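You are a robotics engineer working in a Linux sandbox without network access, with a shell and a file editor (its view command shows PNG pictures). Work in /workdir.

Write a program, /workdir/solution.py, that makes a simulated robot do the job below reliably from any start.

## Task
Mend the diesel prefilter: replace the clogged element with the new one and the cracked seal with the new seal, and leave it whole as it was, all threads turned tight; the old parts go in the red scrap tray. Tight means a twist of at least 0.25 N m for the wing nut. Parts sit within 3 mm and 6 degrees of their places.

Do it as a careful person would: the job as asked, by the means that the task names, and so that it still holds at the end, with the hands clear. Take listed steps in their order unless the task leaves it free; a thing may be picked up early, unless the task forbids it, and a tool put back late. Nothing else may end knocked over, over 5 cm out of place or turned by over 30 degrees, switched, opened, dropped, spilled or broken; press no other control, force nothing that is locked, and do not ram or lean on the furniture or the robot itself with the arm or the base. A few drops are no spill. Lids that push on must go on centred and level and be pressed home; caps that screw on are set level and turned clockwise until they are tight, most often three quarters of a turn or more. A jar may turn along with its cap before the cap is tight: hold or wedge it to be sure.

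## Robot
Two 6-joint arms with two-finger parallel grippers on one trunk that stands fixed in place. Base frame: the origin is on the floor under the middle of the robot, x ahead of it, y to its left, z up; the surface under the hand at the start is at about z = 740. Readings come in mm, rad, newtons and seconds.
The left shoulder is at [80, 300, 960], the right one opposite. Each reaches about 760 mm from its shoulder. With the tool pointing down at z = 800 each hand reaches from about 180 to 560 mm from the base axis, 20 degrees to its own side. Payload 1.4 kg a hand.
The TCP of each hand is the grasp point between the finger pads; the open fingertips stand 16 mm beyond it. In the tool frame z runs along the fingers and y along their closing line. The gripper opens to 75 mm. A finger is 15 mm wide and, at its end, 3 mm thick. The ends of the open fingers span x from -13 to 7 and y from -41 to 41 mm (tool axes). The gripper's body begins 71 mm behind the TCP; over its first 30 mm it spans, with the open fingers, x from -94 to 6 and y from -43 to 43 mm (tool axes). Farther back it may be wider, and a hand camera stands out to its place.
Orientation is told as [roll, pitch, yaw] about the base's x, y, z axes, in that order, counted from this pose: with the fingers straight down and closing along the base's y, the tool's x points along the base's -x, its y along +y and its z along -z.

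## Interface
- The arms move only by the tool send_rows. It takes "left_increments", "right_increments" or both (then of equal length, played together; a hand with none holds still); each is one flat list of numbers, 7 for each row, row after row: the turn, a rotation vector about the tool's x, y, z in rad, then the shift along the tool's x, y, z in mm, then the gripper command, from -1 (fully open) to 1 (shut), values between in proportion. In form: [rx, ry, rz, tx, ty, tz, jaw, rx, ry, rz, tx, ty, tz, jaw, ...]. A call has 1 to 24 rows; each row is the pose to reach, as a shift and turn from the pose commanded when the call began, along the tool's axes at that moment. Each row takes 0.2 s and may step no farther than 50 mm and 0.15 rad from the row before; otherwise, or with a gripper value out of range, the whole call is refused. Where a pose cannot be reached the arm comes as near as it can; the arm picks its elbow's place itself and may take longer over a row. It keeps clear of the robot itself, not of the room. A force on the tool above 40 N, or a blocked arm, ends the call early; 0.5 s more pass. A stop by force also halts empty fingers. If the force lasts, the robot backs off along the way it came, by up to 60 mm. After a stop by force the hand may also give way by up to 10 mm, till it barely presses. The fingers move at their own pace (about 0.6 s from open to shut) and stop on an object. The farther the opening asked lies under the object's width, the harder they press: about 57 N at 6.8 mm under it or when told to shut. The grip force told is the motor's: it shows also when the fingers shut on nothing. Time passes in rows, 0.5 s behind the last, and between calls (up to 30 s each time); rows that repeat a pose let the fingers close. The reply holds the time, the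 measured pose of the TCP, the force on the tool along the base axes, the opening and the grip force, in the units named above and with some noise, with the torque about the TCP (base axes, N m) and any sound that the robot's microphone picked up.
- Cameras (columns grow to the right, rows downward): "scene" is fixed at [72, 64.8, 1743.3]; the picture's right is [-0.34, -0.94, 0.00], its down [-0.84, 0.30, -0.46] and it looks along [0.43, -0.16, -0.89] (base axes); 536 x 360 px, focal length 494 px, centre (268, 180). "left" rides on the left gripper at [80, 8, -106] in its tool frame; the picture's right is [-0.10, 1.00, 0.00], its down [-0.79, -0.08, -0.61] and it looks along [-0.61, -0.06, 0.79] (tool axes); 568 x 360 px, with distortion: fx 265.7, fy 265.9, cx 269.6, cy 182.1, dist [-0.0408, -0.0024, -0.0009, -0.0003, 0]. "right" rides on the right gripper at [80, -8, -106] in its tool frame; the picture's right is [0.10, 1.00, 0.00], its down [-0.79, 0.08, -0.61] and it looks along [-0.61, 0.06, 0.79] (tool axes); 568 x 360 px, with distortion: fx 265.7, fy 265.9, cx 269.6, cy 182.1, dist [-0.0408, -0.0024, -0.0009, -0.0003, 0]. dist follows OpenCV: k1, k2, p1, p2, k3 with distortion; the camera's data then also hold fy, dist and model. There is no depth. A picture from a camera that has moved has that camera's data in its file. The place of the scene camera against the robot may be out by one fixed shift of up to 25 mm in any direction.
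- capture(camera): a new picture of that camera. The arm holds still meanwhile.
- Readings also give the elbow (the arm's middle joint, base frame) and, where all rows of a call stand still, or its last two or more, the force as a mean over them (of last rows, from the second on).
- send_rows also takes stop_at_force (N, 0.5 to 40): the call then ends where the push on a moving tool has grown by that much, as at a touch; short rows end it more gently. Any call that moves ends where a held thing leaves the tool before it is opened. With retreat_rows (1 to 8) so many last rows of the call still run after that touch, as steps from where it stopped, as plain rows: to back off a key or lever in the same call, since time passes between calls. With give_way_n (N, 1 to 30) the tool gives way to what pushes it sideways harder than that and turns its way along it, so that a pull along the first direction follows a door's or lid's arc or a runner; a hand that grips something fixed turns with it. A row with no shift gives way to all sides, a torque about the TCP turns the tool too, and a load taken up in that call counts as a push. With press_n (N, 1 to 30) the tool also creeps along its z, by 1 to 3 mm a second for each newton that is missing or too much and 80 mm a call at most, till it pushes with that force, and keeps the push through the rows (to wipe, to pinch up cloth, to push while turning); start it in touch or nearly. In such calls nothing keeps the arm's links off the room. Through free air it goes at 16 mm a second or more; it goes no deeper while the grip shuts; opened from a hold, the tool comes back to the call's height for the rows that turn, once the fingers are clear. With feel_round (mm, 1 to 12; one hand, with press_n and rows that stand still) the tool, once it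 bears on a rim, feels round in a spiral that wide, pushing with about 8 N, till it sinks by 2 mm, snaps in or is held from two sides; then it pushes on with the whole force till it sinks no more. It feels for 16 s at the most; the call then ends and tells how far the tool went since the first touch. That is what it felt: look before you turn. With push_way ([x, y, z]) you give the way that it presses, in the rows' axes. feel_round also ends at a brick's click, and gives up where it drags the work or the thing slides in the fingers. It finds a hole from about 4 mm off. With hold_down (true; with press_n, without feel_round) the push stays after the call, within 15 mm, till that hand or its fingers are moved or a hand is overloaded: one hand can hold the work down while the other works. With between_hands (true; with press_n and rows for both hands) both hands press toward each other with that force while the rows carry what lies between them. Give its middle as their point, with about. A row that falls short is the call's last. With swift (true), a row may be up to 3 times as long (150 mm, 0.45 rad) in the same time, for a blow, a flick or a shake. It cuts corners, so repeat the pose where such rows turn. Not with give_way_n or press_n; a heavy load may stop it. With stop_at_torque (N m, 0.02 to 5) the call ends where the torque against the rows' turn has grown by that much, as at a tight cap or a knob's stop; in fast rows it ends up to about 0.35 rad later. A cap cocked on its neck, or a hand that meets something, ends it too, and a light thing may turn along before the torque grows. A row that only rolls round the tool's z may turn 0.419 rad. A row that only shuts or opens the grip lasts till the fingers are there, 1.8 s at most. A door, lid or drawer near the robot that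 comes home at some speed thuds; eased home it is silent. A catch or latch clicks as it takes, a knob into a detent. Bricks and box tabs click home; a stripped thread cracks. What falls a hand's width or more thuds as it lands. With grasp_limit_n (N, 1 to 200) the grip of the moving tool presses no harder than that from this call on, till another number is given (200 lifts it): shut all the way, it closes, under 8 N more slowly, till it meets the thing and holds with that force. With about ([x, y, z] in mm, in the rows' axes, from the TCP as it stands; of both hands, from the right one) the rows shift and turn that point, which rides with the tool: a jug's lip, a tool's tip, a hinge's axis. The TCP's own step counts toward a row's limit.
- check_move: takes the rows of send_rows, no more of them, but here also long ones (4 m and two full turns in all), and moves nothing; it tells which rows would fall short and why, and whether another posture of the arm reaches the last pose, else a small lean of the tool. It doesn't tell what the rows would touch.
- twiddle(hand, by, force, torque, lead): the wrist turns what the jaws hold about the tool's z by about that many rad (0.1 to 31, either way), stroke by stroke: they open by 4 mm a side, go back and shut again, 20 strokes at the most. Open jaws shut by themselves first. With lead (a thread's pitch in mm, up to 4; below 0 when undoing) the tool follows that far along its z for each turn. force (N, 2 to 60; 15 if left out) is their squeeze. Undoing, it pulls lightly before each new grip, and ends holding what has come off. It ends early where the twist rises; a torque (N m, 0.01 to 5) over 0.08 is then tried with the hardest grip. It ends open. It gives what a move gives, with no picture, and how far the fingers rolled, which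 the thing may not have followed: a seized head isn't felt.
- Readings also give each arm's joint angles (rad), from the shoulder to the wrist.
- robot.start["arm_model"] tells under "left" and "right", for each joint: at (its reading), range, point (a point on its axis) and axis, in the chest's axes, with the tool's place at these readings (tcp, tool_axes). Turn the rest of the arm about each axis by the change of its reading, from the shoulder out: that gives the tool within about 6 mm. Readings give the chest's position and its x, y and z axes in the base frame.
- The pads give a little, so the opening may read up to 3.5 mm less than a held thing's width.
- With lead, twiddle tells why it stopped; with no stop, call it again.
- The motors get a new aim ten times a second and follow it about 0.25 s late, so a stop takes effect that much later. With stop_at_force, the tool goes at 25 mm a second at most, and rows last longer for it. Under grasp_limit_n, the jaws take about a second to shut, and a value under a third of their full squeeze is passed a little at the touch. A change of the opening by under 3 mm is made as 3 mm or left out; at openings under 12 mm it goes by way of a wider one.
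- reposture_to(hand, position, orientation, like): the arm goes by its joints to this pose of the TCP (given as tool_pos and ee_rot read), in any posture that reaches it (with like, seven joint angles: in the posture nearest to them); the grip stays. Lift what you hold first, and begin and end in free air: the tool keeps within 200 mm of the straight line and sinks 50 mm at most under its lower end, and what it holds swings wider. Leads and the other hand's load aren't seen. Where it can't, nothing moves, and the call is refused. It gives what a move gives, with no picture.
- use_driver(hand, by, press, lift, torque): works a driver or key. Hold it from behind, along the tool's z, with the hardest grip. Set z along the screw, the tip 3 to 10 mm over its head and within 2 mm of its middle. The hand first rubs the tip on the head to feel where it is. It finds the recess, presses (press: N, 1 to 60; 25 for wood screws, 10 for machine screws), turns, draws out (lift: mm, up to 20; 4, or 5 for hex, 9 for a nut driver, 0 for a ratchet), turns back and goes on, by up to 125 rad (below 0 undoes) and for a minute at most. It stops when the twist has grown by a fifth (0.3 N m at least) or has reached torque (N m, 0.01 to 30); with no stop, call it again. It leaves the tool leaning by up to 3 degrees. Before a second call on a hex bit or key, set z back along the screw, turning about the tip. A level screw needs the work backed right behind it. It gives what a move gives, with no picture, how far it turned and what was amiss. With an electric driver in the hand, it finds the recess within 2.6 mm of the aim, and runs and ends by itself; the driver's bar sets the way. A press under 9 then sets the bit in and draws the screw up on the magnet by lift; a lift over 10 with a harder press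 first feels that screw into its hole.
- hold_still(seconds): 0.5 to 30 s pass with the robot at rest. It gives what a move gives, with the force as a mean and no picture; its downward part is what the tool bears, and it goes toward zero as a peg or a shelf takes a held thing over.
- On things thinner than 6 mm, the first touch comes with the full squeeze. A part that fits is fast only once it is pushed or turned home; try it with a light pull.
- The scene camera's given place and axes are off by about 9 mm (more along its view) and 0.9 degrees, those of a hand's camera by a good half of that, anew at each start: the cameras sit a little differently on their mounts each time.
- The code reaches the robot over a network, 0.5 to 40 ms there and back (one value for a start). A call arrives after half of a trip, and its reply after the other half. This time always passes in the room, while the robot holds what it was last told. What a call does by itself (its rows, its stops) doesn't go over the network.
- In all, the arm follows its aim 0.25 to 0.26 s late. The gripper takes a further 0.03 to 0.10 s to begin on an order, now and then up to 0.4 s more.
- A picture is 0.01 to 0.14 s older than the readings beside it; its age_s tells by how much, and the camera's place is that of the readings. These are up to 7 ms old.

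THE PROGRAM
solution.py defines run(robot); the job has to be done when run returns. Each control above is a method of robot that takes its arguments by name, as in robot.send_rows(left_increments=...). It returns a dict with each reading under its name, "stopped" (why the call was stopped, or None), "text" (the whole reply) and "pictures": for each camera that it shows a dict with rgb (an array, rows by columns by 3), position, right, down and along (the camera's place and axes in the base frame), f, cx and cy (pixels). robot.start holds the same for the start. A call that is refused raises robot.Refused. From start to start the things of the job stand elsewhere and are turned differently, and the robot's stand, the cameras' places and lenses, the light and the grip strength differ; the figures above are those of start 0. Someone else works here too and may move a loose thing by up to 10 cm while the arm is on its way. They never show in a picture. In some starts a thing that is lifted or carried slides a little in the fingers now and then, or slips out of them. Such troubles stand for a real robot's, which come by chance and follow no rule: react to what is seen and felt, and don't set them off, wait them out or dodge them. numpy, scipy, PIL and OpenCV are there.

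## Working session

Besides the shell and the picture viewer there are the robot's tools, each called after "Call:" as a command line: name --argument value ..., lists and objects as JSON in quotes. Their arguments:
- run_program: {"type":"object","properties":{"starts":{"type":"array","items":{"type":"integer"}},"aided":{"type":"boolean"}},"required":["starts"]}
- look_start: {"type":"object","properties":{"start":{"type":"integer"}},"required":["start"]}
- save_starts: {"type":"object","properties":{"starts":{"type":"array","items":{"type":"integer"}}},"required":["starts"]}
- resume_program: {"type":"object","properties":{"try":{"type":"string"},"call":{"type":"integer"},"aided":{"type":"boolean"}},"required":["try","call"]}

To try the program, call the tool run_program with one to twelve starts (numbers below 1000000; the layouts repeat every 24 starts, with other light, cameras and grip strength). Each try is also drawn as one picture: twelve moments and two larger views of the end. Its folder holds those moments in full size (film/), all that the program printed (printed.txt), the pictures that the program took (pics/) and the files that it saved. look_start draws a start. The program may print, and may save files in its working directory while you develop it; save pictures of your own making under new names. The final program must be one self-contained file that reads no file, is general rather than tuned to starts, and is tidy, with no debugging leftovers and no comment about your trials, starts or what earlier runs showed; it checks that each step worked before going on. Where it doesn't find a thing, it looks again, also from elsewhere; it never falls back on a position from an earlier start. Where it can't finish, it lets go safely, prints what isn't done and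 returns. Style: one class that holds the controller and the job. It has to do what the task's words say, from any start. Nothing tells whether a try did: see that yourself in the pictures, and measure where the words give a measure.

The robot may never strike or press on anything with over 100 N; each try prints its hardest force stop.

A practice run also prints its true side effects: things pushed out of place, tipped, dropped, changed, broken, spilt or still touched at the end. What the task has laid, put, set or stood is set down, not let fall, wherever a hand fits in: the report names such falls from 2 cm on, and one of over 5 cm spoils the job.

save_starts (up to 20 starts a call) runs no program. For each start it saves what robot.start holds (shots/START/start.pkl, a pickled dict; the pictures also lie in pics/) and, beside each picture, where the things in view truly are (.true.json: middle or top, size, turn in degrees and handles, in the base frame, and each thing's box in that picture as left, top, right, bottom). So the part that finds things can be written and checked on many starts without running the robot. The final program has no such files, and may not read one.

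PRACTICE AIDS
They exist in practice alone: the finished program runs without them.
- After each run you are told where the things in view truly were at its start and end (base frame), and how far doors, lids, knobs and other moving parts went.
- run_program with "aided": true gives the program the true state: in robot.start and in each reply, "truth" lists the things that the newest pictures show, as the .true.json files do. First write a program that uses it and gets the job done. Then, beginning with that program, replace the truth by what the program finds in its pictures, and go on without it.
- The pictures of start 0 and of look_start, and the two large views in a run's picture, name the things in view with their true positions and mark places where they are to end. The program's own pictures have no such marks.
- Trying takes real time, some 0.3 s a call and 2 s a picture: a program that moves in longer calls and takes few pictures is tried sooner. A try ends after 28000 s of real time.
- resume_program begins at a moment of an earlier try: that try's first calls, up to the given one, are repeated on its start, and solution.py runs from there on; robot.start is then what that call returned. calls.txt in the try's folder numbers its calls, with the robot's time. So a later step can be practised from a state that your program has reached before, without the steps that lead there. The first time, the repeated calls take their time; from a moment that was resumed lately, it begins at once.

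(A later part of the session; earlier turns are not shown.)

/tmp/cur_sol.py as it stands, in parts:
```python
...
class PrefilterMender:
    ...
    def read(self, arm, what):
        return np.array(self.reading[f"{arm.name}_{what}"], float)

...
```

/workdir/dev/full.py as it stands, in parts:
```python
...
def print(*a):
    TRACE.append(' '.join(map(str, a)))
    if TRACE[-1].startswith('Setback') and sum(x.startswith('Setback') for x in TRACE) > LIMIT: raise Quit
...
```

```bash
cd /workdir && cat src/50_plan.py
```

```text
    # ------------------------------------------------------------ planning

    def clearance(self, arm, joints, balls, but=(), worth=1.0):
        """For each set of joint angles: how far balls on the tool stay from everything known."""
        centres, radii = balls[:, :3], balls[:, 3]
        points = carry(self.true_pose(arm, arm.errors, joints + arm.slack, arm.play), centres)
        straight = self.true_pose(arm, arm.errors, joints * (1, 1, 1, 1, 0, 0), arm.play)
        points[:, :1] = carry(straight, arm.wrist - 70 * X)
        x, y, z = np.moveaxis(carry(self.forward(arm, joints), centres), -1, 0)
        from_body = np.min([np.hypot(np.maximum(x - BEAM_FRONT, 0), np.maximum(z - BEAM_TOP, 0)) - 20,
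                            np.hypot(x - arm.shoulder[0], y - arm.shoulder[1]) - 68, x - MAST,
                            arm.side * y + OTHER_ARM], axis=0)
        free = np.minimum(points[..., 2] - BENCH - radii, 3 * (from_body - radii) / worth)
        for name, pose in self.things.items():
            if name not in but:
                low, high = SHAPES[name].bounds
                local = (points - pose[:3, 3]) @ pose[:3, :3]
                beyond = np.maximum(low - local, local - high).max(-1) - radii
                near = beyond * worth < np.minimum((free * worth).min(1, keepdims=True), 80)
                apart = distance(SHAPES[name], local[near]) - np.broadcast_to(radii, near.shape)[near]
                free[near] = np.minimum(free[near], apart)
        return (free * worth).min(1)

    def strain(self, arm, ways, width, but=(), margin=2.0):
        """The cost of each way (a row of tool poses): infinite if out of reach or blocked.

        At work on a part the fingertips are placed most exactly, so their room is worth more.
        """
        joints, room = self.solve(arm, ways)
        room, cost, balls = room.min(1), np.full(len(ways), np.inf), gripper_balls(width)
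        worth = np.interp(balls[:, 2], (-55, -14, 12), (1, 2, 5)) if but else 1.0
        for chunk in np.array_split(np.flatnonzero(room > 0.06), len(ways) // 200 + 1):
            if len(chunk):
                free = self.clearance(arm, joints[chunk].reshape(-1, 6), balls, but, worth)
                free = free.reshape(len(chunk), -1).min(1) - margin
                cost[chunk] = np.where(free > 0, 20 / (np.abs(free) + 2) + 0.2 / room[chunk], np.inf)
        return cost + self.whim(len(cost))

    def whim(self, count=None):
        """A random cost that grows with each setback, so that a retry goes another way."""
        return self.setbacks * self.random.random(count)

    def within_reach(self, arm, poses):
        """The pose(s), leaning outward by as little as the arm needs to get there."""
        pivots = shifted(poses[..., :3, 3])
        axes = np.cross(unit((poses[..., :3, 3] - arm.shoulder) * (1, 1, 0)), Z)
        leaning = pivots @ turned(axes, np.arange(0, 0.5, 0.01)) @ np.linalg.inv(pivots) @ poses
        least = np.minimum(self.solve(arm, leaning)[1], 0.05).argmax(0)
        return np.take_along_axis(leaning, np.asarray(least)[None, ..., None, None], 0)[0]

    def way_out(self, places, tools):
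        """Tool poses from a part's place upward, till the part is free of the stud or the bench."""
        over_stud = np.linalg.norm((places - self.things["head"])[..., :2, 3], axis=-1) < 20
        lift = np.where(over_stud, BENCH + STUD_TOP + 14 - places[..., 2, 3], 45)
        return shifted(np.multiply.outer(np.multiply.outer(lift, [0, 0.15, 0.4, 0.7, 1]), Z)) @ tools[..., None, :, :]

    def best_stance(self, arm, name, tool, width, places, costs):
        """The cheapest of these places for a part, with the tool so on it, and its cost."""
        tools = places @ tool
        costs = costs + 3 * np.maximum(np.abs(tools[:, 2, 1]) - abs(tool[2, 1]), 0)
        best = np.inf, None
        for chunk in np.array_split(np.argsort(costs), len(costs) // 100 + 1):
            if costs[chunk[0]] + 1 < best[0]:
                ways = self.way_out(places[chunk], tools[chunk])
                cost = costs[chunk] + self.strain(arm, ways, width, [name], 0 if arm.load else 2)
                if cost.min() < best[0]:
                    best = cost.min(), places[chunk[cost.argmin()]]
        return best

    def spins(self, name, grip):
        """The poses that all mean the same place of a part, and their costs with this grip.

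        A ring is best taken where it is highest, and upright only where it lies on something.
        """
        spins = SPINS if name != "nut" else SPINS[[0, 12] + self.fallen(name) * [1, 11, 13, 23]]
        poses = self.things[name] @ turned(Z, spins)
        if name not in RINGS:
            return poses, np.zeros(len(poses))
        under = carry(poses, grid([1 - SEAL_RADIUS], [-9, 9], [-4]))
        height = under[..., 2].mean(1)
        free = np.min([under[..., 2].ravel() - BENCH] + [
            distance(SHAPES[other], carry(np.linalg.inv(pose), under.reshape(-1, 3)))
            for other, pose in self.things.items() if other != name], axis=0)
        backed = (free.reshape(-1, 2) < 0).all(1)
        off_stud = np.hypot(*(poses @ WALL - self.things["head"])[:, :2, 3].T) > 22
        return poses, np.where((backed == grip.backed) & off_stud, (height.max() - height) / 2, np.inf)

    def plan(self, name, where, places, costs):
        """The arm, grip and spin with which a part is best brought to one of these places."""
        best = SimpleNamespace(cost=np.inf)
        for grip, arm in product(GRIPS[name], self.fit_arms()):
            cost = grip.cost + arm.at_home + self.whim()
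            if grip.makeshift and not self.fallen(name):
                cost += 30 if where == "bench" and not self.on_stud(name) else np.inf
            if cost < best.cost:
                taking, start = self.best_stance(arm, name, grip.tool, grip.gape, *self.spins(name, grip))
                cost += taking
            if cost < best.cost:
                cost += self.best_stance(arm, name, grip.tool, grip.gape, places, costs)[0]
            if cost < best.cost:
                best = SimpleNamespace(cost=cost, arm=arm, grip=grip, start=start)
        return best if np.isfinite(best.cost) else None

    @staticmethod
    def stances(name, points, costs, tilts=(0,)):
        """The poses of a part put down on these points, at each spin and tilt, and their costs."""
        shape, tipped = SHAPES[name], turned(Y, np.array(tilts))
        lowest = carry(tipped, shape.shell)[..., 2].min(1, keepdims=True)
        tipped = shifted(carry(tipped, shape.middle)[:, 0] * (-1, -1, 0) - lowest * Z) @ tipped
        poses = shifted(points)[:, None, None] @ turned(Z, SPINS)[:, None] @ tipped
        costs = np.reshape(costs, (-1, 1, 1)) + 4 * np.abs(tilts)
        return poses.reshape(-1, 4, 4), np.broadcast_to(costs, poses.shape[:3]).ravel()

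    def nearest_arm(self, point):
        return min(self.fit_arms(), key=lambda arm: np.hypot(*(point - arm.shoulder)[:2]))

    @staticmethod
    def stretch(arm, points):
        """The cost of working at points that lie very near to an arm's shoulder or far from it."""
        out = np.linalg.norm((points - arm.shoulder)[:, :2], axis=1)
        return (np.maximum(np.abs(out - 360) - 80, 0) / 25) ** 2

    def parking(self, name, source, onward, roomy=False):
        """Free places on the bench between two points, with room for a hand, and their costs.

        Roomy ones, for standing a fallen part up, lie farther from things and from each other.
        """
        points = grid(np.arange(240, 600, 15), np.arange(-480, 481, 15), [BENCH])
        cost = (np.linalg.norm(points - source, axis=1) + np.linalg.norm(points - onward, axis=1)) / 300
        cost += (np.maximum(300 + 40 * roomy - points[:, 0], 0) / 40) ** 2
        cost += self.stretch(self.nearest_arm(onward), points) + self.whim(len(cost))
        radius, _, height = SHAPES[name].bounds[1]
        for other, pose in self.things.items():
            if other != name:
                free = distance(SHAPES[other], carry(np.linalg.inv(pose), points + 5 * Z)) - radius
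                wanted = 35 + 45 * roomy + 0.7 * min(max(height, SHAPES[other].bounds[1][2]), 92)
                cost += np.where(free > 25, (np.maximum(wanted - free, 0) / 25) ** 2, np.inf)
        bare = np.max([self.likeness(view, BARE_BENCH, shifted(points)) for view in self.surveys], axis=0)
        cost += 6 * np.maximum(0.7 - bare, 0)
        places, costs = [], []
        for arm in [self.holder(name)] if self.holder(name) else self.fit_arms():
            own = cost + self.stretch(arm, points) + 4 * (arm is not self.nearest_arm(source))
            for _ in range(6):
                places.append(points[own.argmin()])
                costs.append(own.min())
                own[np.linalg.norm(points - places[-1], axis=1) < 40 + 30 * roomy] = np.inf
        return np.array(places), np.array(costs)

    def shoving(self, name):
        """The arm and the tool's way that best push a part toward free ground, or None."""
        middle, shell = self.middle(name), carry(self.things[name], SHAPES[name].shell)
        places, costs = self.parking(name, middle, middle)
        toward = bearing(places[costs.argmin()] - middle)
        headings, tilts = grid(SPINS, [-0.45, -0.2, 0.1, 0.4]).T[:, :, None]
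        choices = [(np.inf, None)]
        for arm, aside in product(self.fit_arms(), (0, 0.5, -0.5, 1, -1)):
            along = turned(Z, toward + aside)[:3, 0]
            behind = middle - along * (((middle - shell) @ along).max() + 14)
            tips = behind + np.outer([0, 0, 25, 50, 50], along) + np.outer([50, 2, 2, 2, 50], Z)
            ways = tool_pose(tips, headings, tilts) @ shifted([3, 0, -16])
            cost = self.strain(arm, ways, FORK, [name], 8) + 4 * abs(aside)
            choices.append((cost.min(), (arm, ways[cost.argmin()])))
        return min(choices, key=lambda choice: choice[0])[1]

    def tray_places(self, name):
        """Free places in the tray, and their costs."""
        local = grid([-18, 0, 18], [-48, -24, 0, 24, 48], [TRAY_FLOOR])
        points = carry(self.things["tray"], local) * (1, 1, 0) + (BENCH + local) * Z
        cost = np.abs(local[:, 0]) / 60
        if name not in RINGS:
            cost += (48 - np.abs(local[:, 1])) / 30
        for other in set(GRIPS) & set(self.things) - {name}:
            apart = np.linalg.norm((points - self.middle(other))[:, :2], axis=1)
            cost += np.where(apart > 62, 120 / (apart + 60), np.inf)
        return points, cost

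    def destinations(self, name, source, goal, fallen, gaps=(0,)):
        """Where a part may go, best first: its goal, or the bench, ever less upright.

        If it has to stay on its side, it is laid so that a hand can best stand it up next.
        Where the fingers would meet the bench first, one of the gaps may be left under it.
        """
        if goal == "stud" and not fallen:
            yield goal, self.stances(name, carry(self.things["head"], GATES[name][1] * Z), 0)
        tilts = (0.15, 0.3, 0.45, 0.8) if name in RINGS else (0,)
        if goal == "tray":
            yield goal, self.stances(name, *self.tray_places(name), tilts + fallen * (1.57, -1.57))
        points, costs = self.parking(name, source, self.middle("tray" if goal == "tray" else "head"), fallen)
        parking = np.vstack([points + up * Z for up in gaps]), np.hstack([costs + 3 * up for up in gaps])
        yield "bench", self.stances(name, *parking, tilts)
        for tilt in (*np.linspace(0, SHAPES[name].steady, 4)[1:], 1.57, 1.9):
            poses, costs = self.stances(name, *parking, (tilt, -tilt))
            if tilt > 1:
                ways = tool_pose(carry(poses, SHAPES[name].middle) + 8 * Z,
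                                 np.add.outer(bearing(poses[:, :3, 2]), [-0.15, 0.15]), -0.45)
                taking = [self.strain(arm, ways, 58, [name]) for arm in self.fit_arms()]
                costs = costs + np.minimum(3 * np.min(taking, axis=0), 30)
            yield "bench", (poses, costs)

    def raised(self, arm, pose, balls, height):
        """Joint angles from a pose up to where all the balls are this high, drawn in if need be."""
        rise = BENCH + height - (carry(pose, balls[:, :3])[:, 2] - np.maximum(balls[:, 3], 0)).min()
        inward = unit((arm.shoulder - pose[:3, 3]) * (1, 1, 0))
        path = []
        for up in np.linspace(0, rise, int(max(rise, 0) / 40) + 2)[1:] if rise > 3 else []:
            joints, room = self.solve(arm, shifted(up * Z + np.outer(np.arange(0, 240, 15), inward)) @ pose)
            path.append(np.clip(joints[np.argmax(np.minimum(room, 0.06))],
                                arm.limits[0] + 0.05, arm.limits[1] - 0.05))
        return path

    def route(self, arm, goal, width):
        """Rows of joint angles to a pose, over the top of things and slowly near them."""
        balls = gripper_balls(width)
        if arm.load:
            shell = carry(arm.hold, SHAPES[arm.load].shell)
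            balls = np.r_[balls, np.c_[shell, np.zeros(len(shell))]]
        start, end, routes = self.goal_tool(arm), self.solve(arm, goal)[0], []
        between = frame((arm.goal[0] + end[0]) / 2 * Z, arm.shoulder) @ tool_pose([370, 0, 30], 0, 0.2)
        for first, second, arch in [(0, 0, 0), *product((110, 190), (110, 190), [0]), (220, 220, None),
                                    *product((0, 110, 190), (0, 110, 190), (0.15, 0.35))]:
            if arch and len(routes) > 1:
                break
            up = [arm.goal, *self.raised(arm, start, balls, first)]
            down = [*self.raised(arm, goal, balls, second)[::-1], end]
            middle = self.solve(arm, between)[0] if arch is None else (up[-1] + down[0]) / 2 - arch * np.eye(6)[1]
            path = np.vstack([arm.goal, self.paced(arm, np.array([*up[1:], middle, *down]), 7, 0.04)])
            poses = self.true_pose(arm, arm.errors, path, arm.play)
            free = self.clearance(arm, path, balls)
            moves = np.diff(carry(poses, balls[::8, :3]), axis=0)
            lowest = carry(poses, balls[:, :3])[..., 2].min(1) - BENCH
            pace = np.clip(10 + 0.2 * free[1:], 10, np.where(lowest[1:] > 180, 40, 24))
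            time = np.maximum(np.linalg.norm(moves, axis=2).max(1) / pace,
                              np.linalg.norm(gap(poses[:-1], poses[1:])[:, 3:], axis=1) / 0.115)
            sideways = np.linalg.norm(moves[..., :2], axis=2).max(1)
            cost = (time @ (1 + (np.maximum(25 - free[1:], 0) / 5) ** 2)
                    + sideways @ (lowest[1:] < 100) / 3)
            if free.min() > min(4, free[0] - 2, free[-1] - 2):
                routes.append((cost, path, time))
        if not routes:
            raise Setback("there is no free way for the hand")
        return self.rows_by_time(*min(routes, key=lambda route: route[0])[1:])

    def travel(self, arm, goal, width=None):
        """Bring the tool to a pose through free air, with the other arm out of the way."""
        for other in self.arms:
            if other is not arm:
                self.go_home(other)
        width = arm.width if width is None or arm.load else width
        self.follow_route(arm, goal, width)

    def follow_route(self, arm, goal, width):
        self.trim(arm)
        arm.at_home, arm.trimmed = False, np.zeros(6)
        self.insist(self.send(arm, self.route(arm, goal, max(width, self.opening(arm))), width))

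    def go_home(self, arm):
        if not arm.at_home:
            home = tool_pose([270, arm.side * 440, BENCH + 260], arm.side * 0.3, 0.2)
            self.follow_route(arm, home, arm.width)
            arm.at_home = True

    @staticmethod
    def insist(stopped):
        if stopped:
            raise Setback(f"a move was stopped: {stopped}")
```

```bash
cd /workdir && sed -n '1,36p;115,210p' src/60_handle.py
```

```text
    # ------------------------------------------------------------ picking and placing

    def lower(self, arm, goal, tolerance=1.0, point=(0, 0, 0), short=10):
        """Come down on a pose: settle just short of it, between the fingers' planes, then go on."""
        start = self.goal_tool(arm)
        stopped = self.glide(arm, self.backed_off(goal, short), 15)
        if stopped or np.linalg.norm(gap(self.tool(arm), self.goal_tool(arm))[:3]) > 15:
            self.glide(arm, start)
            raise Setback("something is in the hand's way")
        self.settle(arm, self.backed_off(goal, short), tolerance, point)

    @staticmethod
    def backed_off(tool, by):
        return shifted(by * unit(Z - tool[2, 1] * tool[:3, 1])) @ tool

    def withdraw(self, arm, top):
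        """Take the open fingers off a part, and rise to a pose above it."""
        self.glide(arm, self.backed_off(self.tool(arm), 16), 15)
        self.glide(arm, top, 25)

    def pick(self, name, plan):
        """Look closely at a part, grip it and lift it clear."""
        arm, grip, on_stud = plan.arm, plan.grip, self.on_stud(name)
        before = self.things[name]
        top = self.way_out(plan.start, plan.start @ grip.tool)[-1]
        self.travel(arm, top, grip.gape)
        view = self.look_round(arm)
        if not on_stud:
            there = self.measure(view, name) and np.linalg.norm(gap(before, self.things[name])[:3]) < 12
            if not (self.review(view, but=[name]) and there):
                raise Setback(f"the {name} or something near it has moved")
        spin = np.linalg.inv(before) @ plan.start
        tool = self.things[name] @ spin @ grip.tool
        try:
            self.lower(arm, tool, short=14)
    def set_down(self, arm, place, floor):
        """Stand the load on the bench or in the tray, from just above. A slight lean rights itself."""
        tool, top = place @ np.linalg.inv(arm.hold), self.goal_tool(arm)
        self.lower(arm, tool, 2.5)
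        self.insist(self.glide(arm, shifted((-1 if arm.load in RINGS else -4) * Z) @ tool, 6))
        if lean(place) < 1:
            place = frame(bearing(place[:3, 0]) * Z, place[:3, 3])
        lowest = carry(place, SHAPES[arm.load].shell)[:, 2].min()
        self.let_go(arm, shifted((floor - lowest) * Z) @ place, top)

    def check_nut(self, arm):
        """Measure the held nut as it bears on the stud: if it seems too high, it is farther from the camera."""
        self.check_load(arm, self.look_round(arm))
        tool, ray = self.tool(arm), (arm.hold - arm.mount)[:3, 3]
        error = min(BENCH + STUD_TOP + 0.5 - (tool @ arm.hold)[2, 3], 0)
        arm.hold = shifted(ray * error / (tool[2, :3] @ ray)) @ arm.hold

    def thread_on(self, arm, place):
        """Lower the load over the stud, centring it before each narrow spot."""
        name, top = arm.load, self.goal_tool(arm)
        gates, end = GATES[name]

        def tool_at(foot):
            return shifted(aside + (foot - end) * Z) @ place @ np.linalg.inv(arm.hold)

        ahead, aside = unit(np.cross(top[:3, 1], Z)), 0
        self.settle(arm, tool_at(STUD_TOP + 14), 4, arm.hold[:3, 3], 8)
        for foot, mouth in gates:
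            for attempt, aside in enumerate(np.outer((0, 0, 2, -2, 4, -4), ahead)):
                self.insist(self.glide(arm, tool_at(foot + 7), 14))
                if attempt or foot < STUD_TOP - 20:
                    self.check_load(arm, self.look_round(arm))
                self.settle(arm, tool_at(foot + 5), 0.6, carry(arm.hold, mouth * Z)[0], tries=4)
                deepest = foot - 12 if foot > end + 20 else end
                self.glide(arm, tool_at(deepest - 4 * (deepest == end and name not in RINGS)), 6)
                if name == "nut":
                    self.check_nut(arm)
                off = (self.tool(arm) @ arm.hold - place)[:3, 3] - (deepest - end) * Z
                if off[2] < np.clip((foot - deepest) / 2, 3.5, 6) and (name != "nut" or np.hypot(*off[:2]) < 2.2):
                    break
            else:
                self.glide(arm, top, 14)
                raise Setback(f"the {name} does not go over the stud")
        if name in RINGS:
            self.settle(arm, tool_at(end), 0.7, arm.hold[:3, 3], 2, tries=4)
        elif deepest > end:
            self.insist(self.glide(arm, tool_at(end - 4), 8))
        self.let_go(arm, place, top)

    def arrived(self, name, goal):
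        """Whether a part, as last seen, lies where it should."""
        pose = self.things[name]
        if goal == "tray":
            x, y, z = carry(np.linalg.inv(self.things["tray"]), self.middle(name))[0]
            return abs(x) < 50 and abs(y) < 80 and z < (20 if name in RINGS else 42)
        if goal == "bench":
            return distance(SHAPES["head"], carry(np.linalg.inv(self.things["head"]), self.middle(name)))[0] > 55
        off = gap(self.things["head"], pose)
        if name in RINGS:
            return self.on_stud(name) and self.clasping(name, 1) is not None
        highest = GATES[name][1] + (3 if name == "nut" else 6.5)
        return np.hypot(*off[:2]) < 4 and off[2] < highest and lean(pose) < 0.2

    def holder(self, name):
        return next((arm for arm in self.arms if arm.load == name), None)

    def transfer(self, name, goal):
        """Bring a part to the bench, the tray or the stud, by way of the bench if need be."""
        for _ in range(6):
            arm = self.holder(name)
            if goal == "tray" and (not arm or goal not in self.things):
                self.locate("tray")
            if not arm:
                self.locate(name)
                if self.arrived(name, goal):
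                    return
                choices = self.destinations(name, self.middle(name), goal, self.fallen(name))
                plan = next(filter(None, (self.plan(name, where, *stances) for where, stances in choices)), None)
                if not plan:
                    self.shove(name)
                    raise Setback(f"no hand can get at the {name}")
                self.pick(name, plan)
                arm = plan.arm
            here = (self.tool(arm) @ arm.hold)[:3, 3]
            for where, stances in self.destinations(name, here, goal, arm.grip.makeshift, (0, 4, 10)):
                place = self.bring_over(arm, *stances)
                if place is not None:
                    break
            else:
                raise Setback(f"the {name} cannot be put down as it is held")
            if where == "stud":
                self.thread_on(arm, place)
            else:
                self.set_down(arm, place, BENCH + TRAY_FLOOR * (where == "tray"))
        raise Setback(f"the {name} does not stay where it is put")
```

```bash
cd /workdir && cat src/70_job.py src/90_run.py
```

```text
    # ------------------------------------------------------------ the job

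    def fit_arms(self):
        """The arms that are calibrated well enough to work with."""
        return [arm for arm in self.arms if len(arm.sightings) >= 5]

    def find_filter(self, arm):
        """Look over the bench from high up until the filter's head is in view."""
        for x, y, heading, tilt in ((280, 180, -0.6, 0.2), (300, 250, 0.1, 0.2), (280, 100, -0.9, 0.35)):
            place = [x, arm.side * y, BENCH + 320] - 10 * self.whim(3)
            self.travel(arm, tool_pose(place, arm.side * heading, tilt), OPEN)
            self.jaws(arm, OPEN, 1)
            view = self.look(arm)
            self.sight_fingers(view)
            fit = self.best(self.search(view, "head"))
            if fit and fit.count > 80:
                if "head" not in self.things:
                    self.things["head"] = frame(bearing(fit.pose[:3, 0]) * Z, [*fit.pose[:2, 3], BENCH])
                    self.things.update({name: self.seat(name) for name in SEATS if "new" not in name})
                if self.sight_head(view, ("head", "bowl"), fit.pose):
                    return view
        return None

    def calibrate_on_filter(self, arm):
        """Look at the filter from several sides, to learn this arm's errors."""
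        head, views = self.things["head"][:3, 3], []
        leans, nearer = np.r_[np.arange(0, 0.6, 0.1), [0.6] * 6], np.r_[[0] * 6, range(0, 150, 25)]
        drawn_in = frame(np.outer(leans, -Y), np.outer(nearer, -X)) @ shifted(np.outer(60 * leans, Z))
        for heading, tilt, back, up in ((0, 0.4, 50, 180), (0, 0.75, 100, 130), (1, 0.35, 30, 150),
                                        (1.6, 0, -10, 130), (0, 0.15, 0, 130), (-1, 0.35, 30, 150),
                                        (-1.6, 0, -10, 130)):
            poses = (frame(bearing(head - arm.shoulder) * Z, head + 80 * Z) @ drawn_in
                     @ turned(Z, heading) @ tool_pose([-back, 0, up], 0, tilt))
            usable = np.isfinite(self.strain(arm, poses[:, None], OPEN, margin=15))
            if usable.any():
                self.travel(arm, poses[usable.argmax()])
                self.jaws(arm, OPEN, 1)
                views.append(self.look(arm))
                self.sight_fingers(views[-1])
                self.sight_head(views[-1], ("head", "bowl"))
        return views

    def survey(self):
        """Find the filter, calibrate both arms on it, and find the other things."""
        for arm in self.arms[::-1]:
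            view = arm not in self.fit_arms() and self.find_filter(arm)
            if view:
                views = [view] + self.calibrate_on_filter(arm)
                if arm in self.fit_arms():
                    self.surveys += views[:2]
        if len(self.fit_arms()) < (2 if self.setbacks < 4 else 1):
            raise Setback("a hand's camera does not find the filter")
        self.last_seen = self.middle("head")
        self.spot(self.surveys, "leaflet")
        for name in ("tray", "new element", "new seal"):
            if not self.spot(self.surveys, name):
                self.locate(name)

    def sight_nut(self, arm):
        """Look down on the nut on the stud. Returns the heading across its wings, and its height."""
        head = self.things["head"][:3, 3]
        for side in (0, 0.9, -0.9):
            above = tool_pose(head + 208 * Z, self.outward(arm) + side, 0.3)
            self.travel(arm, self.within_reach(arm, above), OPEN)
            if self.measure_on_stud(self.look_round(arm), "nut") and self.arrived("nut", "stud"):
                nut = self.things["nut"]
                return bearing(nut[:3, 0]), np.clip(nut[2, 3] - BENCH, SEATS["nut"], NUT_FREE)
        raise Setback("the nut is not on the stud")

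    def outward(self, arm):
        return bearing(self.middle("head") - arm.shoulder)

    def on_nut(self, arm, heading, foot):
        """The tool's pose with the tips of the nut's wings between the pads."""
        tool = tool_pose(self.things["head"][:3, 3] + (foot + 20.5) * Z, heading, 0.2)
        return self.within_reach(arm, tool) @ shifted(3 * X)

    def straddle_nut(self, arm, heading, foot):
        self.travel(arm, self.on_nut(arm, heading, foot + 32), NUT_GAPE)
        self.insist(self.glide(arm, self.on_nut(arm, heading, foot), 10))
        self.settle(arm, self.on_nut(arm, heading, foot), 0.7)

    def swing(self, arm, start, end, foot, rows, **options):
        """Turn the tool about the stud. Returns why it was stopped, or None."""
        headings = np.linspace(start, end, rows + 1)[1:]
        return self.send(arm, self.solve(arm, self.on_nut(arm, headings, foot))[0], **options)

    def regrip_nut(self, arm, start, end, foot, width):
        """Let go of the nut, swing back and take its tips again. Returns whether they are held."""
        headings = np.r_[start, np.linspace(start, end, 10), end, end, end]
        stopped = self.send(arm, self.solve(arm, self.on_nut(arm, headings, foot))[0],
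                            [NUT_GAPE] * 12 + [width] * 2, swift=True)
        return not stopped and self.holds_nut(arm)

    def holds_nut(self, arm):
        return abs(self.opening(arm) - NUT_SPAN) < 1.8

    def leave_nut(self, arm):
        self.jaws(arm, NUT_GAPE)
        self.glide(arm, self.within_reach(arm, shifted(34 * Z) @ self.tool(arm)))

    def take_off_nut(self):
        """Undo the nut, looking at it afresh every few strokes, and put it aside."""
        arm = self.nearest_arm(self.middle("head"))
        if self.setbacks and not self.holder("nut"):
            self.locate("nut")
        for _ in range(8):
            if self.holder("nut") or not self.arrived("nut", "stud"):
                return self.transfer("nut", "bench")
            self.unscrew(arm, *self.sight_nut(arm))
        raise Setback("the nut does not come off")

    def unscrew(self, arm, heading, foot):
        """Give the nut a few half turns, pulling lightly near the thread's end. Keep it if it comes off."""
        end = self.outward(arm) + np.pi / 2
        turn = (end - heading - 0.25) % np.pi + 0.25
        self.straddle_nut(arm, end - turn, foot)
        self.jaws(arm, NUT_SQUEEZE, grasp_limit_n=200)
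        for stroke, turn in enumerate([turn] + 4 * [STROKE]):
            if stroke and not self.regrip_nut(arm, end, end - turn, foot, NUT_SQUEEZE):
                break
            nut = frame((end - turn) * Z, self.things["head"][:3, 3] + foot * Z)
            hold = np.linalg.inv(self.tool(arm)) @ nut
            foot = min(foot + PITCH * turn / (2 * np.pi), NUT_FREE)
            pull = 26 * (foot > NUT_FREE - 1.2 - self.setbacks)
            if pull:
                self.glide(arm, self.on_nut(arm, end - turn, foot + pull), 6)
            if self.swing(arm, end - turn, end, foot + pull, 12 if stroke and not pull else 22, swift=True):
                break
            if (self.tool(arm) @ hold - nut)[2, 3] > 11:
                if self.opening(arm) < NUT_SQUEEZE + 1.5:
                    break
                del self.things["nut"]
                arm.load, arm.grip, arm.hold = "nut", GRIPS["nut"][0], hold
                return
            if pull:
                self.glide(arm, self.on_nut(arm, end, foot))
        self.leave_nut(arm)

    def screw_on(self):
        """Put the nut on the stud, run it down in half turns and tighten it."""
        self.transfer("nut", "stud")
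        arm, snug = self.nearest_arm(self.middle("head")), False
        end = self.outward(arm) - np.pi / 2
        for _ in range(9):
            heading, foot = self.sight_nut(arm)
            turn = (heading - end - 0.25) % np.pi + 0.25
            self.straddle_nut(arm, end + turn, foot)
            if snug and self.tighten(arm, end + turn, foot):
                return
            snug = not snug and self.run_down(arm, end + turn, end, foot)
        raise Setback("the nut does not get tight")

    def run_down(self, arm, start, end, foot):
        """Give the nut a few half turns, pressing at first. Returns whether it has met the bowl."""
        self.jaws(arm, NUT_PINCH, grasp_limit_n=200)
        stopped = self.swing(arm, start, end, foot - 6 * (foot > NUT_FREE - 2), 24, stop_at_torque=0.15)
        for _ in range(4):
            foot = max(foot - PITCH / 2, SEATS["nut"])
            if stopped or not self.regrip_nut(arm, end, end + STROKE, foot, NUT_PINCH):
                break
            stopped = self.swing(arm, end + STROKE, end, foot, 23, stop_at_torque=0.15)
        self.leave_nut(arm)
        return bool(stopped)

    def tighten(self, arm, heading, foot):
        """Twist the nut home. Returns whether it took the torque and has stayed there."""
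        self.jaws(arm, NUT_SQUEEZE, grasp_limit_n=200)
        torque = float(np.clip(0.0095 * self.read(arm, "finger_force"), 0.38, 0.5))
        stopped = self.swing(arm, heading, heading - 0.55, foot, 22, stop_at_torque=torque) or ""
        reached = bearing(self.tool(arm)[:3, 1]) - np.pi / 2
        self.leave_nut(arm)
        heading, foot = self.sight_nut(arm)
        return "torque" in stopped and wrap(heading - reached, np.pi) < 0.15 and foot < SEATS["nut"] + 3

    def clasping(self, name, side):
        """An arm and its two ways up from a grip across a seal: as it lies, and level in its seat.

        A seal that hangs askew can only be taken by its flanks. Returns None if there is no room.
        """
        seat, ring, spins, tilts = self.seat(name), self.things[name], SPINS, [-0.3]
        if lean(ring) > ASKEW:
            spins, tilts = bearing(ring[:3, 2]) + SPINS[[0, 12]], [-0.3, -0.5, 1.1]
            ring = shifted(self.middle(name) - 3 * Z)
        else:
            ring = frame(unit(np.cross(Z, ring[:3, 2])) * lean(ring), ring[:3, 3])
        places = np.array([ring, shifted(seat[:3, 3])]) @ turned(Z, spins)[:, None]
        choices = [(np.inf, None)]
        for arm, tilt in product(self.fit_arms(), tilts):
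            ways = self.way_out(places, places @ tool_pose(3 * Z, 0, tilt) @ shifted(-7 * Z))
            cost = self.strain(arm, ways.reshape(len(spins), -1, 4, 4), OPEN, [name])
            cost += 3 * wrap(spins - self.outward(arm) - 1.3 * side) ** 2
            cost += 30 * (arm is not self.nearest_arm(self.middle("head")))
            choices.append((cost.min(), (arm, *ways[cost.argmin()])))
        return min(choices, key=lambda choice: choice[0])[1]

    def clasp_seal(self, name, side):
        """Come down round the stud and grip a seal across, where the stud keeps it round.

        Returns the arm and its way up from the pose that holds the seal level in its seat.
        """
        clasping = self.clasping(name, side)
        if not clasping:
            raise Setback(f"the hand has no room round the {name}")
        arm, way, level = clasping
        self.travel(arm, way[-1], OPEN)
        self.settle(arm, way[-1], 3, height=8)
        self.lower(arm, way[0], short=14)
        self.insist(self.glide(arm, way[0], 8))
        self.settle(arm, way[0], 1, height=2.5, tries=3)
        if abs(self.jaws(arm, 0, grasp_limit_n=10 if lean(self.things[name]) > ASKEW else 200) - 56) > 3:
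            self.unclasp(arm, way)
            raise Setback(f"the fingers did not get hold of the {name}")
        return arm, level

    def unclasp(self, arm, way):
        self.jaws(arm, OPEN)
        self.glide(arm, way[-1], 20)

    def seated(self, name, within):
        """Whether a seal, as last seen, lies in its seat all round."""
        off = carry(np.linalg.inv(self.seat(name)) @ self.things[name], circle(SEAL_RADIUS, 0, 8))
        return self.on_stud(name) and off[:, 2].max() < within

    def loosen_seal(self, name, side):
        """Pull a seal up, and leave it lying level and loosely on the spigot.

        One that hangs askew is pressed on the spigot's top, so that it swings level in the fingers.
        """
        ring = self.things[name]
        arm, way = self.clasp_seal(name, side)
        if lean(ring) > ASKEW:
            flat = shifted(13 * Z - 6 * unit(ring[:3, 2] * (1, 1, 0))) @ way[0]
            self.insist(self.glide(arm, shifted(42 * Z) @ self.tool(arm), 10))
            self.settle(arm, shifted(27 * Z) @ flat, 1.5, 7 * Z)
            self.insist(self.send(arm, self.paced(arm, self.bearing_down(arm, flat, 11), 6)))
            self.glide(arm, shifted(6 * Z) @ flat, 10)
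        else:
            for pull in (28, 45, 62, 80):
                self.glide(arm, shifted(pull * Z) @ way[0], 12)
                if (self.tool(arm) - way[0])[2, 3] > max(pull / 2, 16):
                    break
        self.settle(arm, shifted(14.5 * Z) @ way[0], 0.8, 7 * Z, 1.5)
        self.unclasp(arm, way)
        self.locate(name)

    def scrap_old_seal(self):
        """Bring the old seal to lie loose and level, so that it lifts off, and put it in the tray."""
        name = "old seal"
        if not self.holder(name):
            if self.setbacks:
                self.locate(name)
            for side in (1, -1, 1):
                cocked = self.on_stud(name) and lean(self.things[name]) > 0.13 and self.whim() < 2
                if self.seated(name, 8) or cocked and self.clasping(name, side):
                    self.loosen_seal(name, side)
            if self.seated(name, 8):
                raise Setback("the old seal is still in its seat")
        self.transfer(name, "tray")

    def fit_new_seal(self):
        """Lay the new seal on the spigot, level it and push it home, from both sides."""
        self.transfer("new seal", "stud")
        for attempt, side in enumerate((1, -1, 1, -1)):
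            if lean(self.things["new seal"]) > ASKEW:
                self.loosen_seal("new seal", side)
                raise Setback("the new seal hung askew")
            arm, way = self.clasp_seal("new seal", side)
            rise = (self.things["new seal"] - self.seat("new seal"))[2, 3]
            self.glide(arm, shifted((rise + 3 * (rise > 7)) * Z) @ way[0], 8)
            self.send(arm, self.paced(arm, self.bearing_down(arm, way[0], 30 + 2 * attempt), 8))
            self.jaws(arm, 0, 3)
            self.send(arm, self.paced(arm, self.bearing_down(arm, way[0], 1), 20))
            self.unclasp(arm, way)
            self.locate("new seal")
            if self.seated("new seal", 4) and attempt:
                return
        raise Setback("the new seal is not home in its seat")

    def check_scrap(self):
        for name in ("old element", "old seal"):
            self.transfer(name, "tray")

    def clear_away(self):
        """Put down whatever is still held, and take both hands away."""
        for arm in self.arms:
            if arm.load:
                self.transfer(arm.load, "bench")
        for arm in self.arms:
            self.go_home(arm)

    def bail_out(self):
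        """Where no move can be planned: lower the load until it touches, let go of it and rise."""
        for arm in self.arms:
            tool = self.tool(arm)
            if arm.load:
                lowest = carry(tool @ arm.hold, SHAPES[arm.load].shell)[:, 2].min()
                self.glide(arm, shifted((BENCH - lowest) * Z) @ tool, 5, stop_at_force=12)
                arm.load = None
            self.jaws(arm, OPEN)
            rise = max(BENCH + STUD_TOP + 50 - tool[2, 3], 0)
            self.glide(arm, self.within_reach(arm, shifted(rise * Z) @ tool), 12)

    def persist(self, action, *arguments):
        """Do a step, anew after each setback. Returns whether it got done."""
        for self.setbacks in range(8):
            try:
                action(*arguments)
                return True
            except (Setback, self.robot.Refused, np.linalg.LinAlgError) as trouble:
                print(f"Setback: {trouble}")
        return False

    def mend(self):
        steps = [
            ("find the filter and the new parts", self.survey),
            ("take off the wing nut", self.take_off_nut),
            ("take off the bowl", self.transfer, "bowl", "bench"),
            ("take off the collar", self.transfer, "collar", "bench"),
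            ("put the clogged element in the tray", self.transfer, "old element", "tray"),
            ("put the cracked seal in the tray", self.scrap_old_seal),
            ("fit the new seal", self.fit_new_seal),
            ("fit the new element", self.transfer, "new element", "stud"),
            ("put the collar back", self.transfer, "collar", "stud"),
            ("put the bowl back", self.transfer, "bowl", "stud"),
            ("screw the wing nut tight", self.screw_on),
            ("make sure that the old parts are still in the tray", self.check_scrap)]
        while steps and self.persist(*steps[0][1:]):
            del steps[0]
        if not self.persist(self.clear_away):
            self.persist(self.bail_out)
        print("Not done: " + "; ".join(what for what, *_ in steps) if steps else "The filter is mended.")


def run(robot):
    PrefilterMender(robot).mend()
```

```bash
cd /workdir && cat src/[1-9]*.py > /tmp/final.py && awk '{ if (length($0) > 110) print FILENAME": "FNR": "length($0)": "$0 }' src/[1-9]*.py; awk 'length($0)>100' /tmp/final.py | wc -l; python -m pyflakes /tmp/final.py 2>&1 | head; python - <<'E'
import ast,re,collections
s=open('/tmp/final.py').read()
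t=ast.parse(s)
names=[]
for n in ast.walk(t):
    if isinstance(n,(ast.FunctionDef,ast.ClassDef)): names.append(n.name)
for n in t.body:
    if isinstance(n,ast.Assign):
        for m in ast.walk(n.targets[0]):
            if isinstance(m,ast.Name): names.append(m.id)
    if isinstance(n,(ast.Import,ast.ImportFrom)):
        names+= [a.asname or a.name for a in n.names]
use=collections.Counter()
for n in ast.walk(t):
    if isinstance(n,ast.Name) and isinstance(n.ctx,ast.Load): use[n.id]+=1
    if isinstance(n,ast.Attribute) and isinstance(n.ctx,ast.Load): use[n.attr]+=1
print('unused',[n for n in names if not use[n]])
# unused locals / args
for f in ast.walk(t):
    if isinstance(f,ast.FunctionDef):
        st={m.id for m in ast.walk(f) if isinstance(m,ast.Name) and isinstance(m.ctx,ast.Store)}|{a.arg for a in f.args.args}
        ld={m.id for m in ast.walk(f) if isinstance(m,ast.Name) and isinstance(m.ctx,ast.Load)}
        if st-ld-{'_','self'}: print(f.name, st-ld-{'_','self'})
        if 'self' in st and 'self' not in ld: print('no self',f.name)
print('no doc',[f.name for f in ast.walk(t) if isinstance(f,ast.FunctionDef) and not ast.get_docstring(f)])
E
cat dev/mk; cat dev/full.py; cat dev/tb; df -h /workdir | tail -1; du -sh runs
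```

```text
src/25_parts.py: 55: 114: HANGING = np.transpose([(0, 0, 0, 11), (0.2, 1.2, 6, 10), (0.35, 3, 7, 9), (0.55, 8.5, 7, 7), (0.68, 10.2, 6, 6)])
src/45_find.py: 116: 117:                 *product([0], [0], [0, 5, 10]), *product(SPINS[::3], [0.3], [8]), *product(SPINS[::2], [0.66], [6])]]
src/45_find.py: 234: 117:         if name in SEATS and np.hypot(*(self.last_seen - self.things["head"][:3, 3])[:2]) < 40 * (1 + self.setbacks):
src/50_plan.py: 56: 118:         return shifted(np.multiply.outer(np.multiply.outer(lift, [0, 0.15, 0.4, 0.7, 1]), Z)) @ tools[..., None, :, :]
src/50_plan.py: 226: 114:             middle = self.solve(arm, between)[0] if arch is None else (up[-1] + down[0]) / 2 - arch * np.eye(6)[1]
src/60_handle.py: 126: 112:         """Measure the held nut as it bears on the stud: if it seems too high, it is farther from the camera."""
src/60_handle.py: 153: 114:                 if off[2] < np.clip((foot - deepest) / 2, 3.5, 6) and (name != "nut" or np.hypot(*off[:2]) < 2.2):
src/60_handle.py: 171: 113:             return distance(SHAPES["head"], carry(np.linalg.inv(self.things["head"]), self.middle(name)))[0] > 55
src/60_handle.py: 192: 113:                 plan = next(filter(None, (self.plan(name, where, *stances) for where, stances in choices)), None)
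60
python3.13: No module named pyflakes
unused ['run', '__post_init__', '__init__']
leaflet_edges {'eye'}
no doc ['shifted', 'turned', 'unit', 'wrap', 'bearing', 'grid', 'line', 'circle', 'rim', 'finger_edges', 'head_edges', 'nut_edges', 'collar_edges', 'bowl_edges', 'leaflet_edges', 'element_edges', 'element', 'seal', 'run', 'outside', '__post_init__', '__init__', 'read', 'opening', 'read_pose', 'stand', 'true_pose', 'retrim', 'rows_by_time', 'tints', 'view_tool', 'camera', 'touches', 'seat', 'best', 'middle', 'fallen', 'on_stud', 'nearest_arm', 'follow_route', 'go_home', 'insist', 'backed_off', 'holder', 'outward', 'straddle_nut', 'holds_nut', 'leave_nut', 'unclasp', 'check_scrap', 'mend', 'stacked', 'misses', 'edges_of', 'at_height', 'slid', 'tool_at']
#!/bin/bash
cd /workdir; cat src/[1-8]*.py dev/rec.py $(for f in "$@"; do echo dev/$f; done) > solution.py; python3 -m py_compile solution.py

TN={'new seal':'new seal','new element':'new element','collar':'element collar','bowl':'filter bowl','nut':'wing nut','old element':'clogged element','old seal':'cracked seal','rest':'seal rest','tray':'red scrap tray','leaflet':'leaflet'}
HT={'new seal':6,'old seal':6,'new element':60,'old element':60,'collar':19,'bowl':92,'nut':23,'rest':12,'tray':30,'leaflet':265}
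TRACE = []; _print = print
class Quit(BaseException): pass
def print(*a):
    TRACE.append(' '.join(map(str, a)))
    if TRACE[-1].startswith('Setback') and sum(x.startswith('Setback') for x in TRACE) > LIMIT: raise Quit
class Dev(PrefilterMender):
    def log(s, *a): print(s.robot.n, 't%.0f' % s.reading['clock'], *a)
    def err(s, name, pose):
        H = s.things['head']; p = carry(np.linalg.inv(H) @ pose, HT[name] / 2 * Z)[0]; out = f'at {p.round(1)} lean {np.degrees(lean(pose)):.0f}'
        t = s.robot.truth.get(TN[name]); fresh = any(x['name'] == TN[name] for x in s.robot.log[-1][2].get('truth') or [])
        if 'filter bowl' in s.robot.truth and not hasattr(s, 'fc'): s.fc = np.r_[s.robot.truth['filter bowl']['centre'][:2], BENCH]
        if t and fresh and hasattr(s, 'fc'):
            out += f" err {(p - (np.r_[t['centre'][:2], sum(t['foot_top_z']) / 2] - s.fc)).round(1)} tilt {t['tilt']}"
            if name == 'nut': out += ' yawerr %.0f' % np.degrees(wrap(gap(H, pose)[5] - np.radians(t['yaw'] + 90), np.pi))
        return out
    def recognise(s, *a, **k): f = super().recognise(*a, **k); s.__dict__.setdefault('_f', []).append(f); s._f = s._f[-12:]; return f
    def q(s, pose):
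        f = min(s._f, key=lambda f: np.abs(f.pose - pose).max()) if pose is not None else s.best(s._f); s._f = []
        return f'[{f.likeness:.2f} {f.share:.2f} {f.count}]'
    def measure(s, v, n): s._f = []; ok = super().measure(v, n); s.log('measure', n, ok, s.q(s.things[n] if ok else None), s.err(n, s.things[n])); return s.cheat(n, ok)
    def measure_on_stud(s, v, n): s._f = []; ok = super().measure_on_stud(v, n); s.log('onstud', n, ok, s.q(s.things[n] if ok else None), s.err(n, s.things.get(n, s.seat(n)))); return s.cheat(n, ok)
    def cheat(s, n, ok):
        t = s.robot.truth.get(TN[n])
        if not CHEAT or not t or t['tilt'] > 2: return ok
        P = s.things['head'] @ frame(Z * np.radians(t['yaw'] + 90), np.r_[t['centre'][:2], sum(t['foot_top_z']) / 2 - HT[n] / 2] - s.fc)
        if not ok or (n in RINGS and s.on_stud(n)): s.things[n] = P
        return True
    def spot(s, v, n): ok = super().spot(v, n); s.log('spot', n, ok, s.err(n, s.things[n]) if ok else ''); return ok
    def check_load(s, arm, v):
        h = arm.hold; s._f = []; r = super().check_load(arm, v); P = s.view_tool(v) @ arm.hold; d = gap(h, arm.hold)
        s.log('load', arm.load, s.q(P), 'change %.1f %.0f' % (np.linalg.norm(d[:3]), np.degrees(np.linalg.norm(d[3:]))), 'open', s.opening(arm), s.err(arm.load, P)); return r
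    def sight_head(s, v, *a):
        b = s.view_tool(v); ok = super().sight_head(v, *a); d = np.linalg.norm((s.view_tool(v) - b)[:3, 3])
        if not ok or d > 1.5: s.log('head', v.arm.name, ok, 'shift %.1f' % d)
        return ok
    def settle(s, arm, goal, *a, **k):
        n = s.robot.n; ok = super().settle(arm, goal, *a, **k)
        if not ok: s.log('settle FAILED', (s.tool(arm) - goal)[:3, 3])
        return ok
    def pick(s, n, plan):
        s.log('PICK', n, plan.arm.name, 'grip', [g.tool.tobytes() for g in GRIPS[n]].index(plan.grip.tool.tobytes()), 'cost %.1f' % plan.cost); super().pick(n, plan); s.log('picked', s.opening(plan.arm))
    def let_go(s, arm, place, *a): s.log('let go', arm.load, 'off', (s.tool(arm) @ arm.hold - place)[:3, 3].round(1), 'F', s.read(arm, 'force')); super().let_go(arm, place, *a)
    def send(s, arm, *a, **k):
        n = len(s.robot.log)
        try: return super().send(arm, *a, **k)
        finally:
            for _, _, o in s.robot.log[n:]:
                x = [x[:150] for x in o['text'].split('\n') if 'heard' in x or 'out of reach' in x]
                if x or o['stopped']: s.log('!!', (o['stopped'] or '')[:80], *x, '@', '/'.join(f.name for f in traceback.extract_stack()[-4:-1]))
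    def persist(s, action, *a):
        s.log('== STEP', action.__name__, *a); s.stage = getattr(s, 'stage', -1) + 1
        return s.stage < getattr(s, 'skip', 0) or super().persist(action, *a)
def finish(job):
    open('trace.txt', 'w').write('\n'.join(TRACE) + '\n'); job.robot.save()
    _print('t=%.0f' % job.reading['clock'], ' | '.join(x[:70] for x in TRACE if x.startswith(('Setback', 'Not done', 'The filter', 'Traceback')))[:400])
def run(robot):
    job = begin(robot, *RESUME, cls=Dev)
    if RESUME: job.skip, job.stage = job.stage, -1
    try: job.mend()
    except Quit: pass
    except Exception: print(traceback.format_exc())
    finally: finish(job)
RESUME = (); LIMIT = 8; CHEAT = False
#!/bin/bash
# troubles of runs matching $1
for d in /workdir/runs/$1*; do echo "## ${d##*/}"; grep -v 'torque grew' $d/trace.txt | grep -E -B${2:-0} '^Setback|!!|FAILED|Error' | grep -v -E '^--|^Setback: a move' | cut -c1-${3:-210} | head -${4:-8}; done
/dev/vda        252G  4.9G   77G   6% /
3.2G	runs
```

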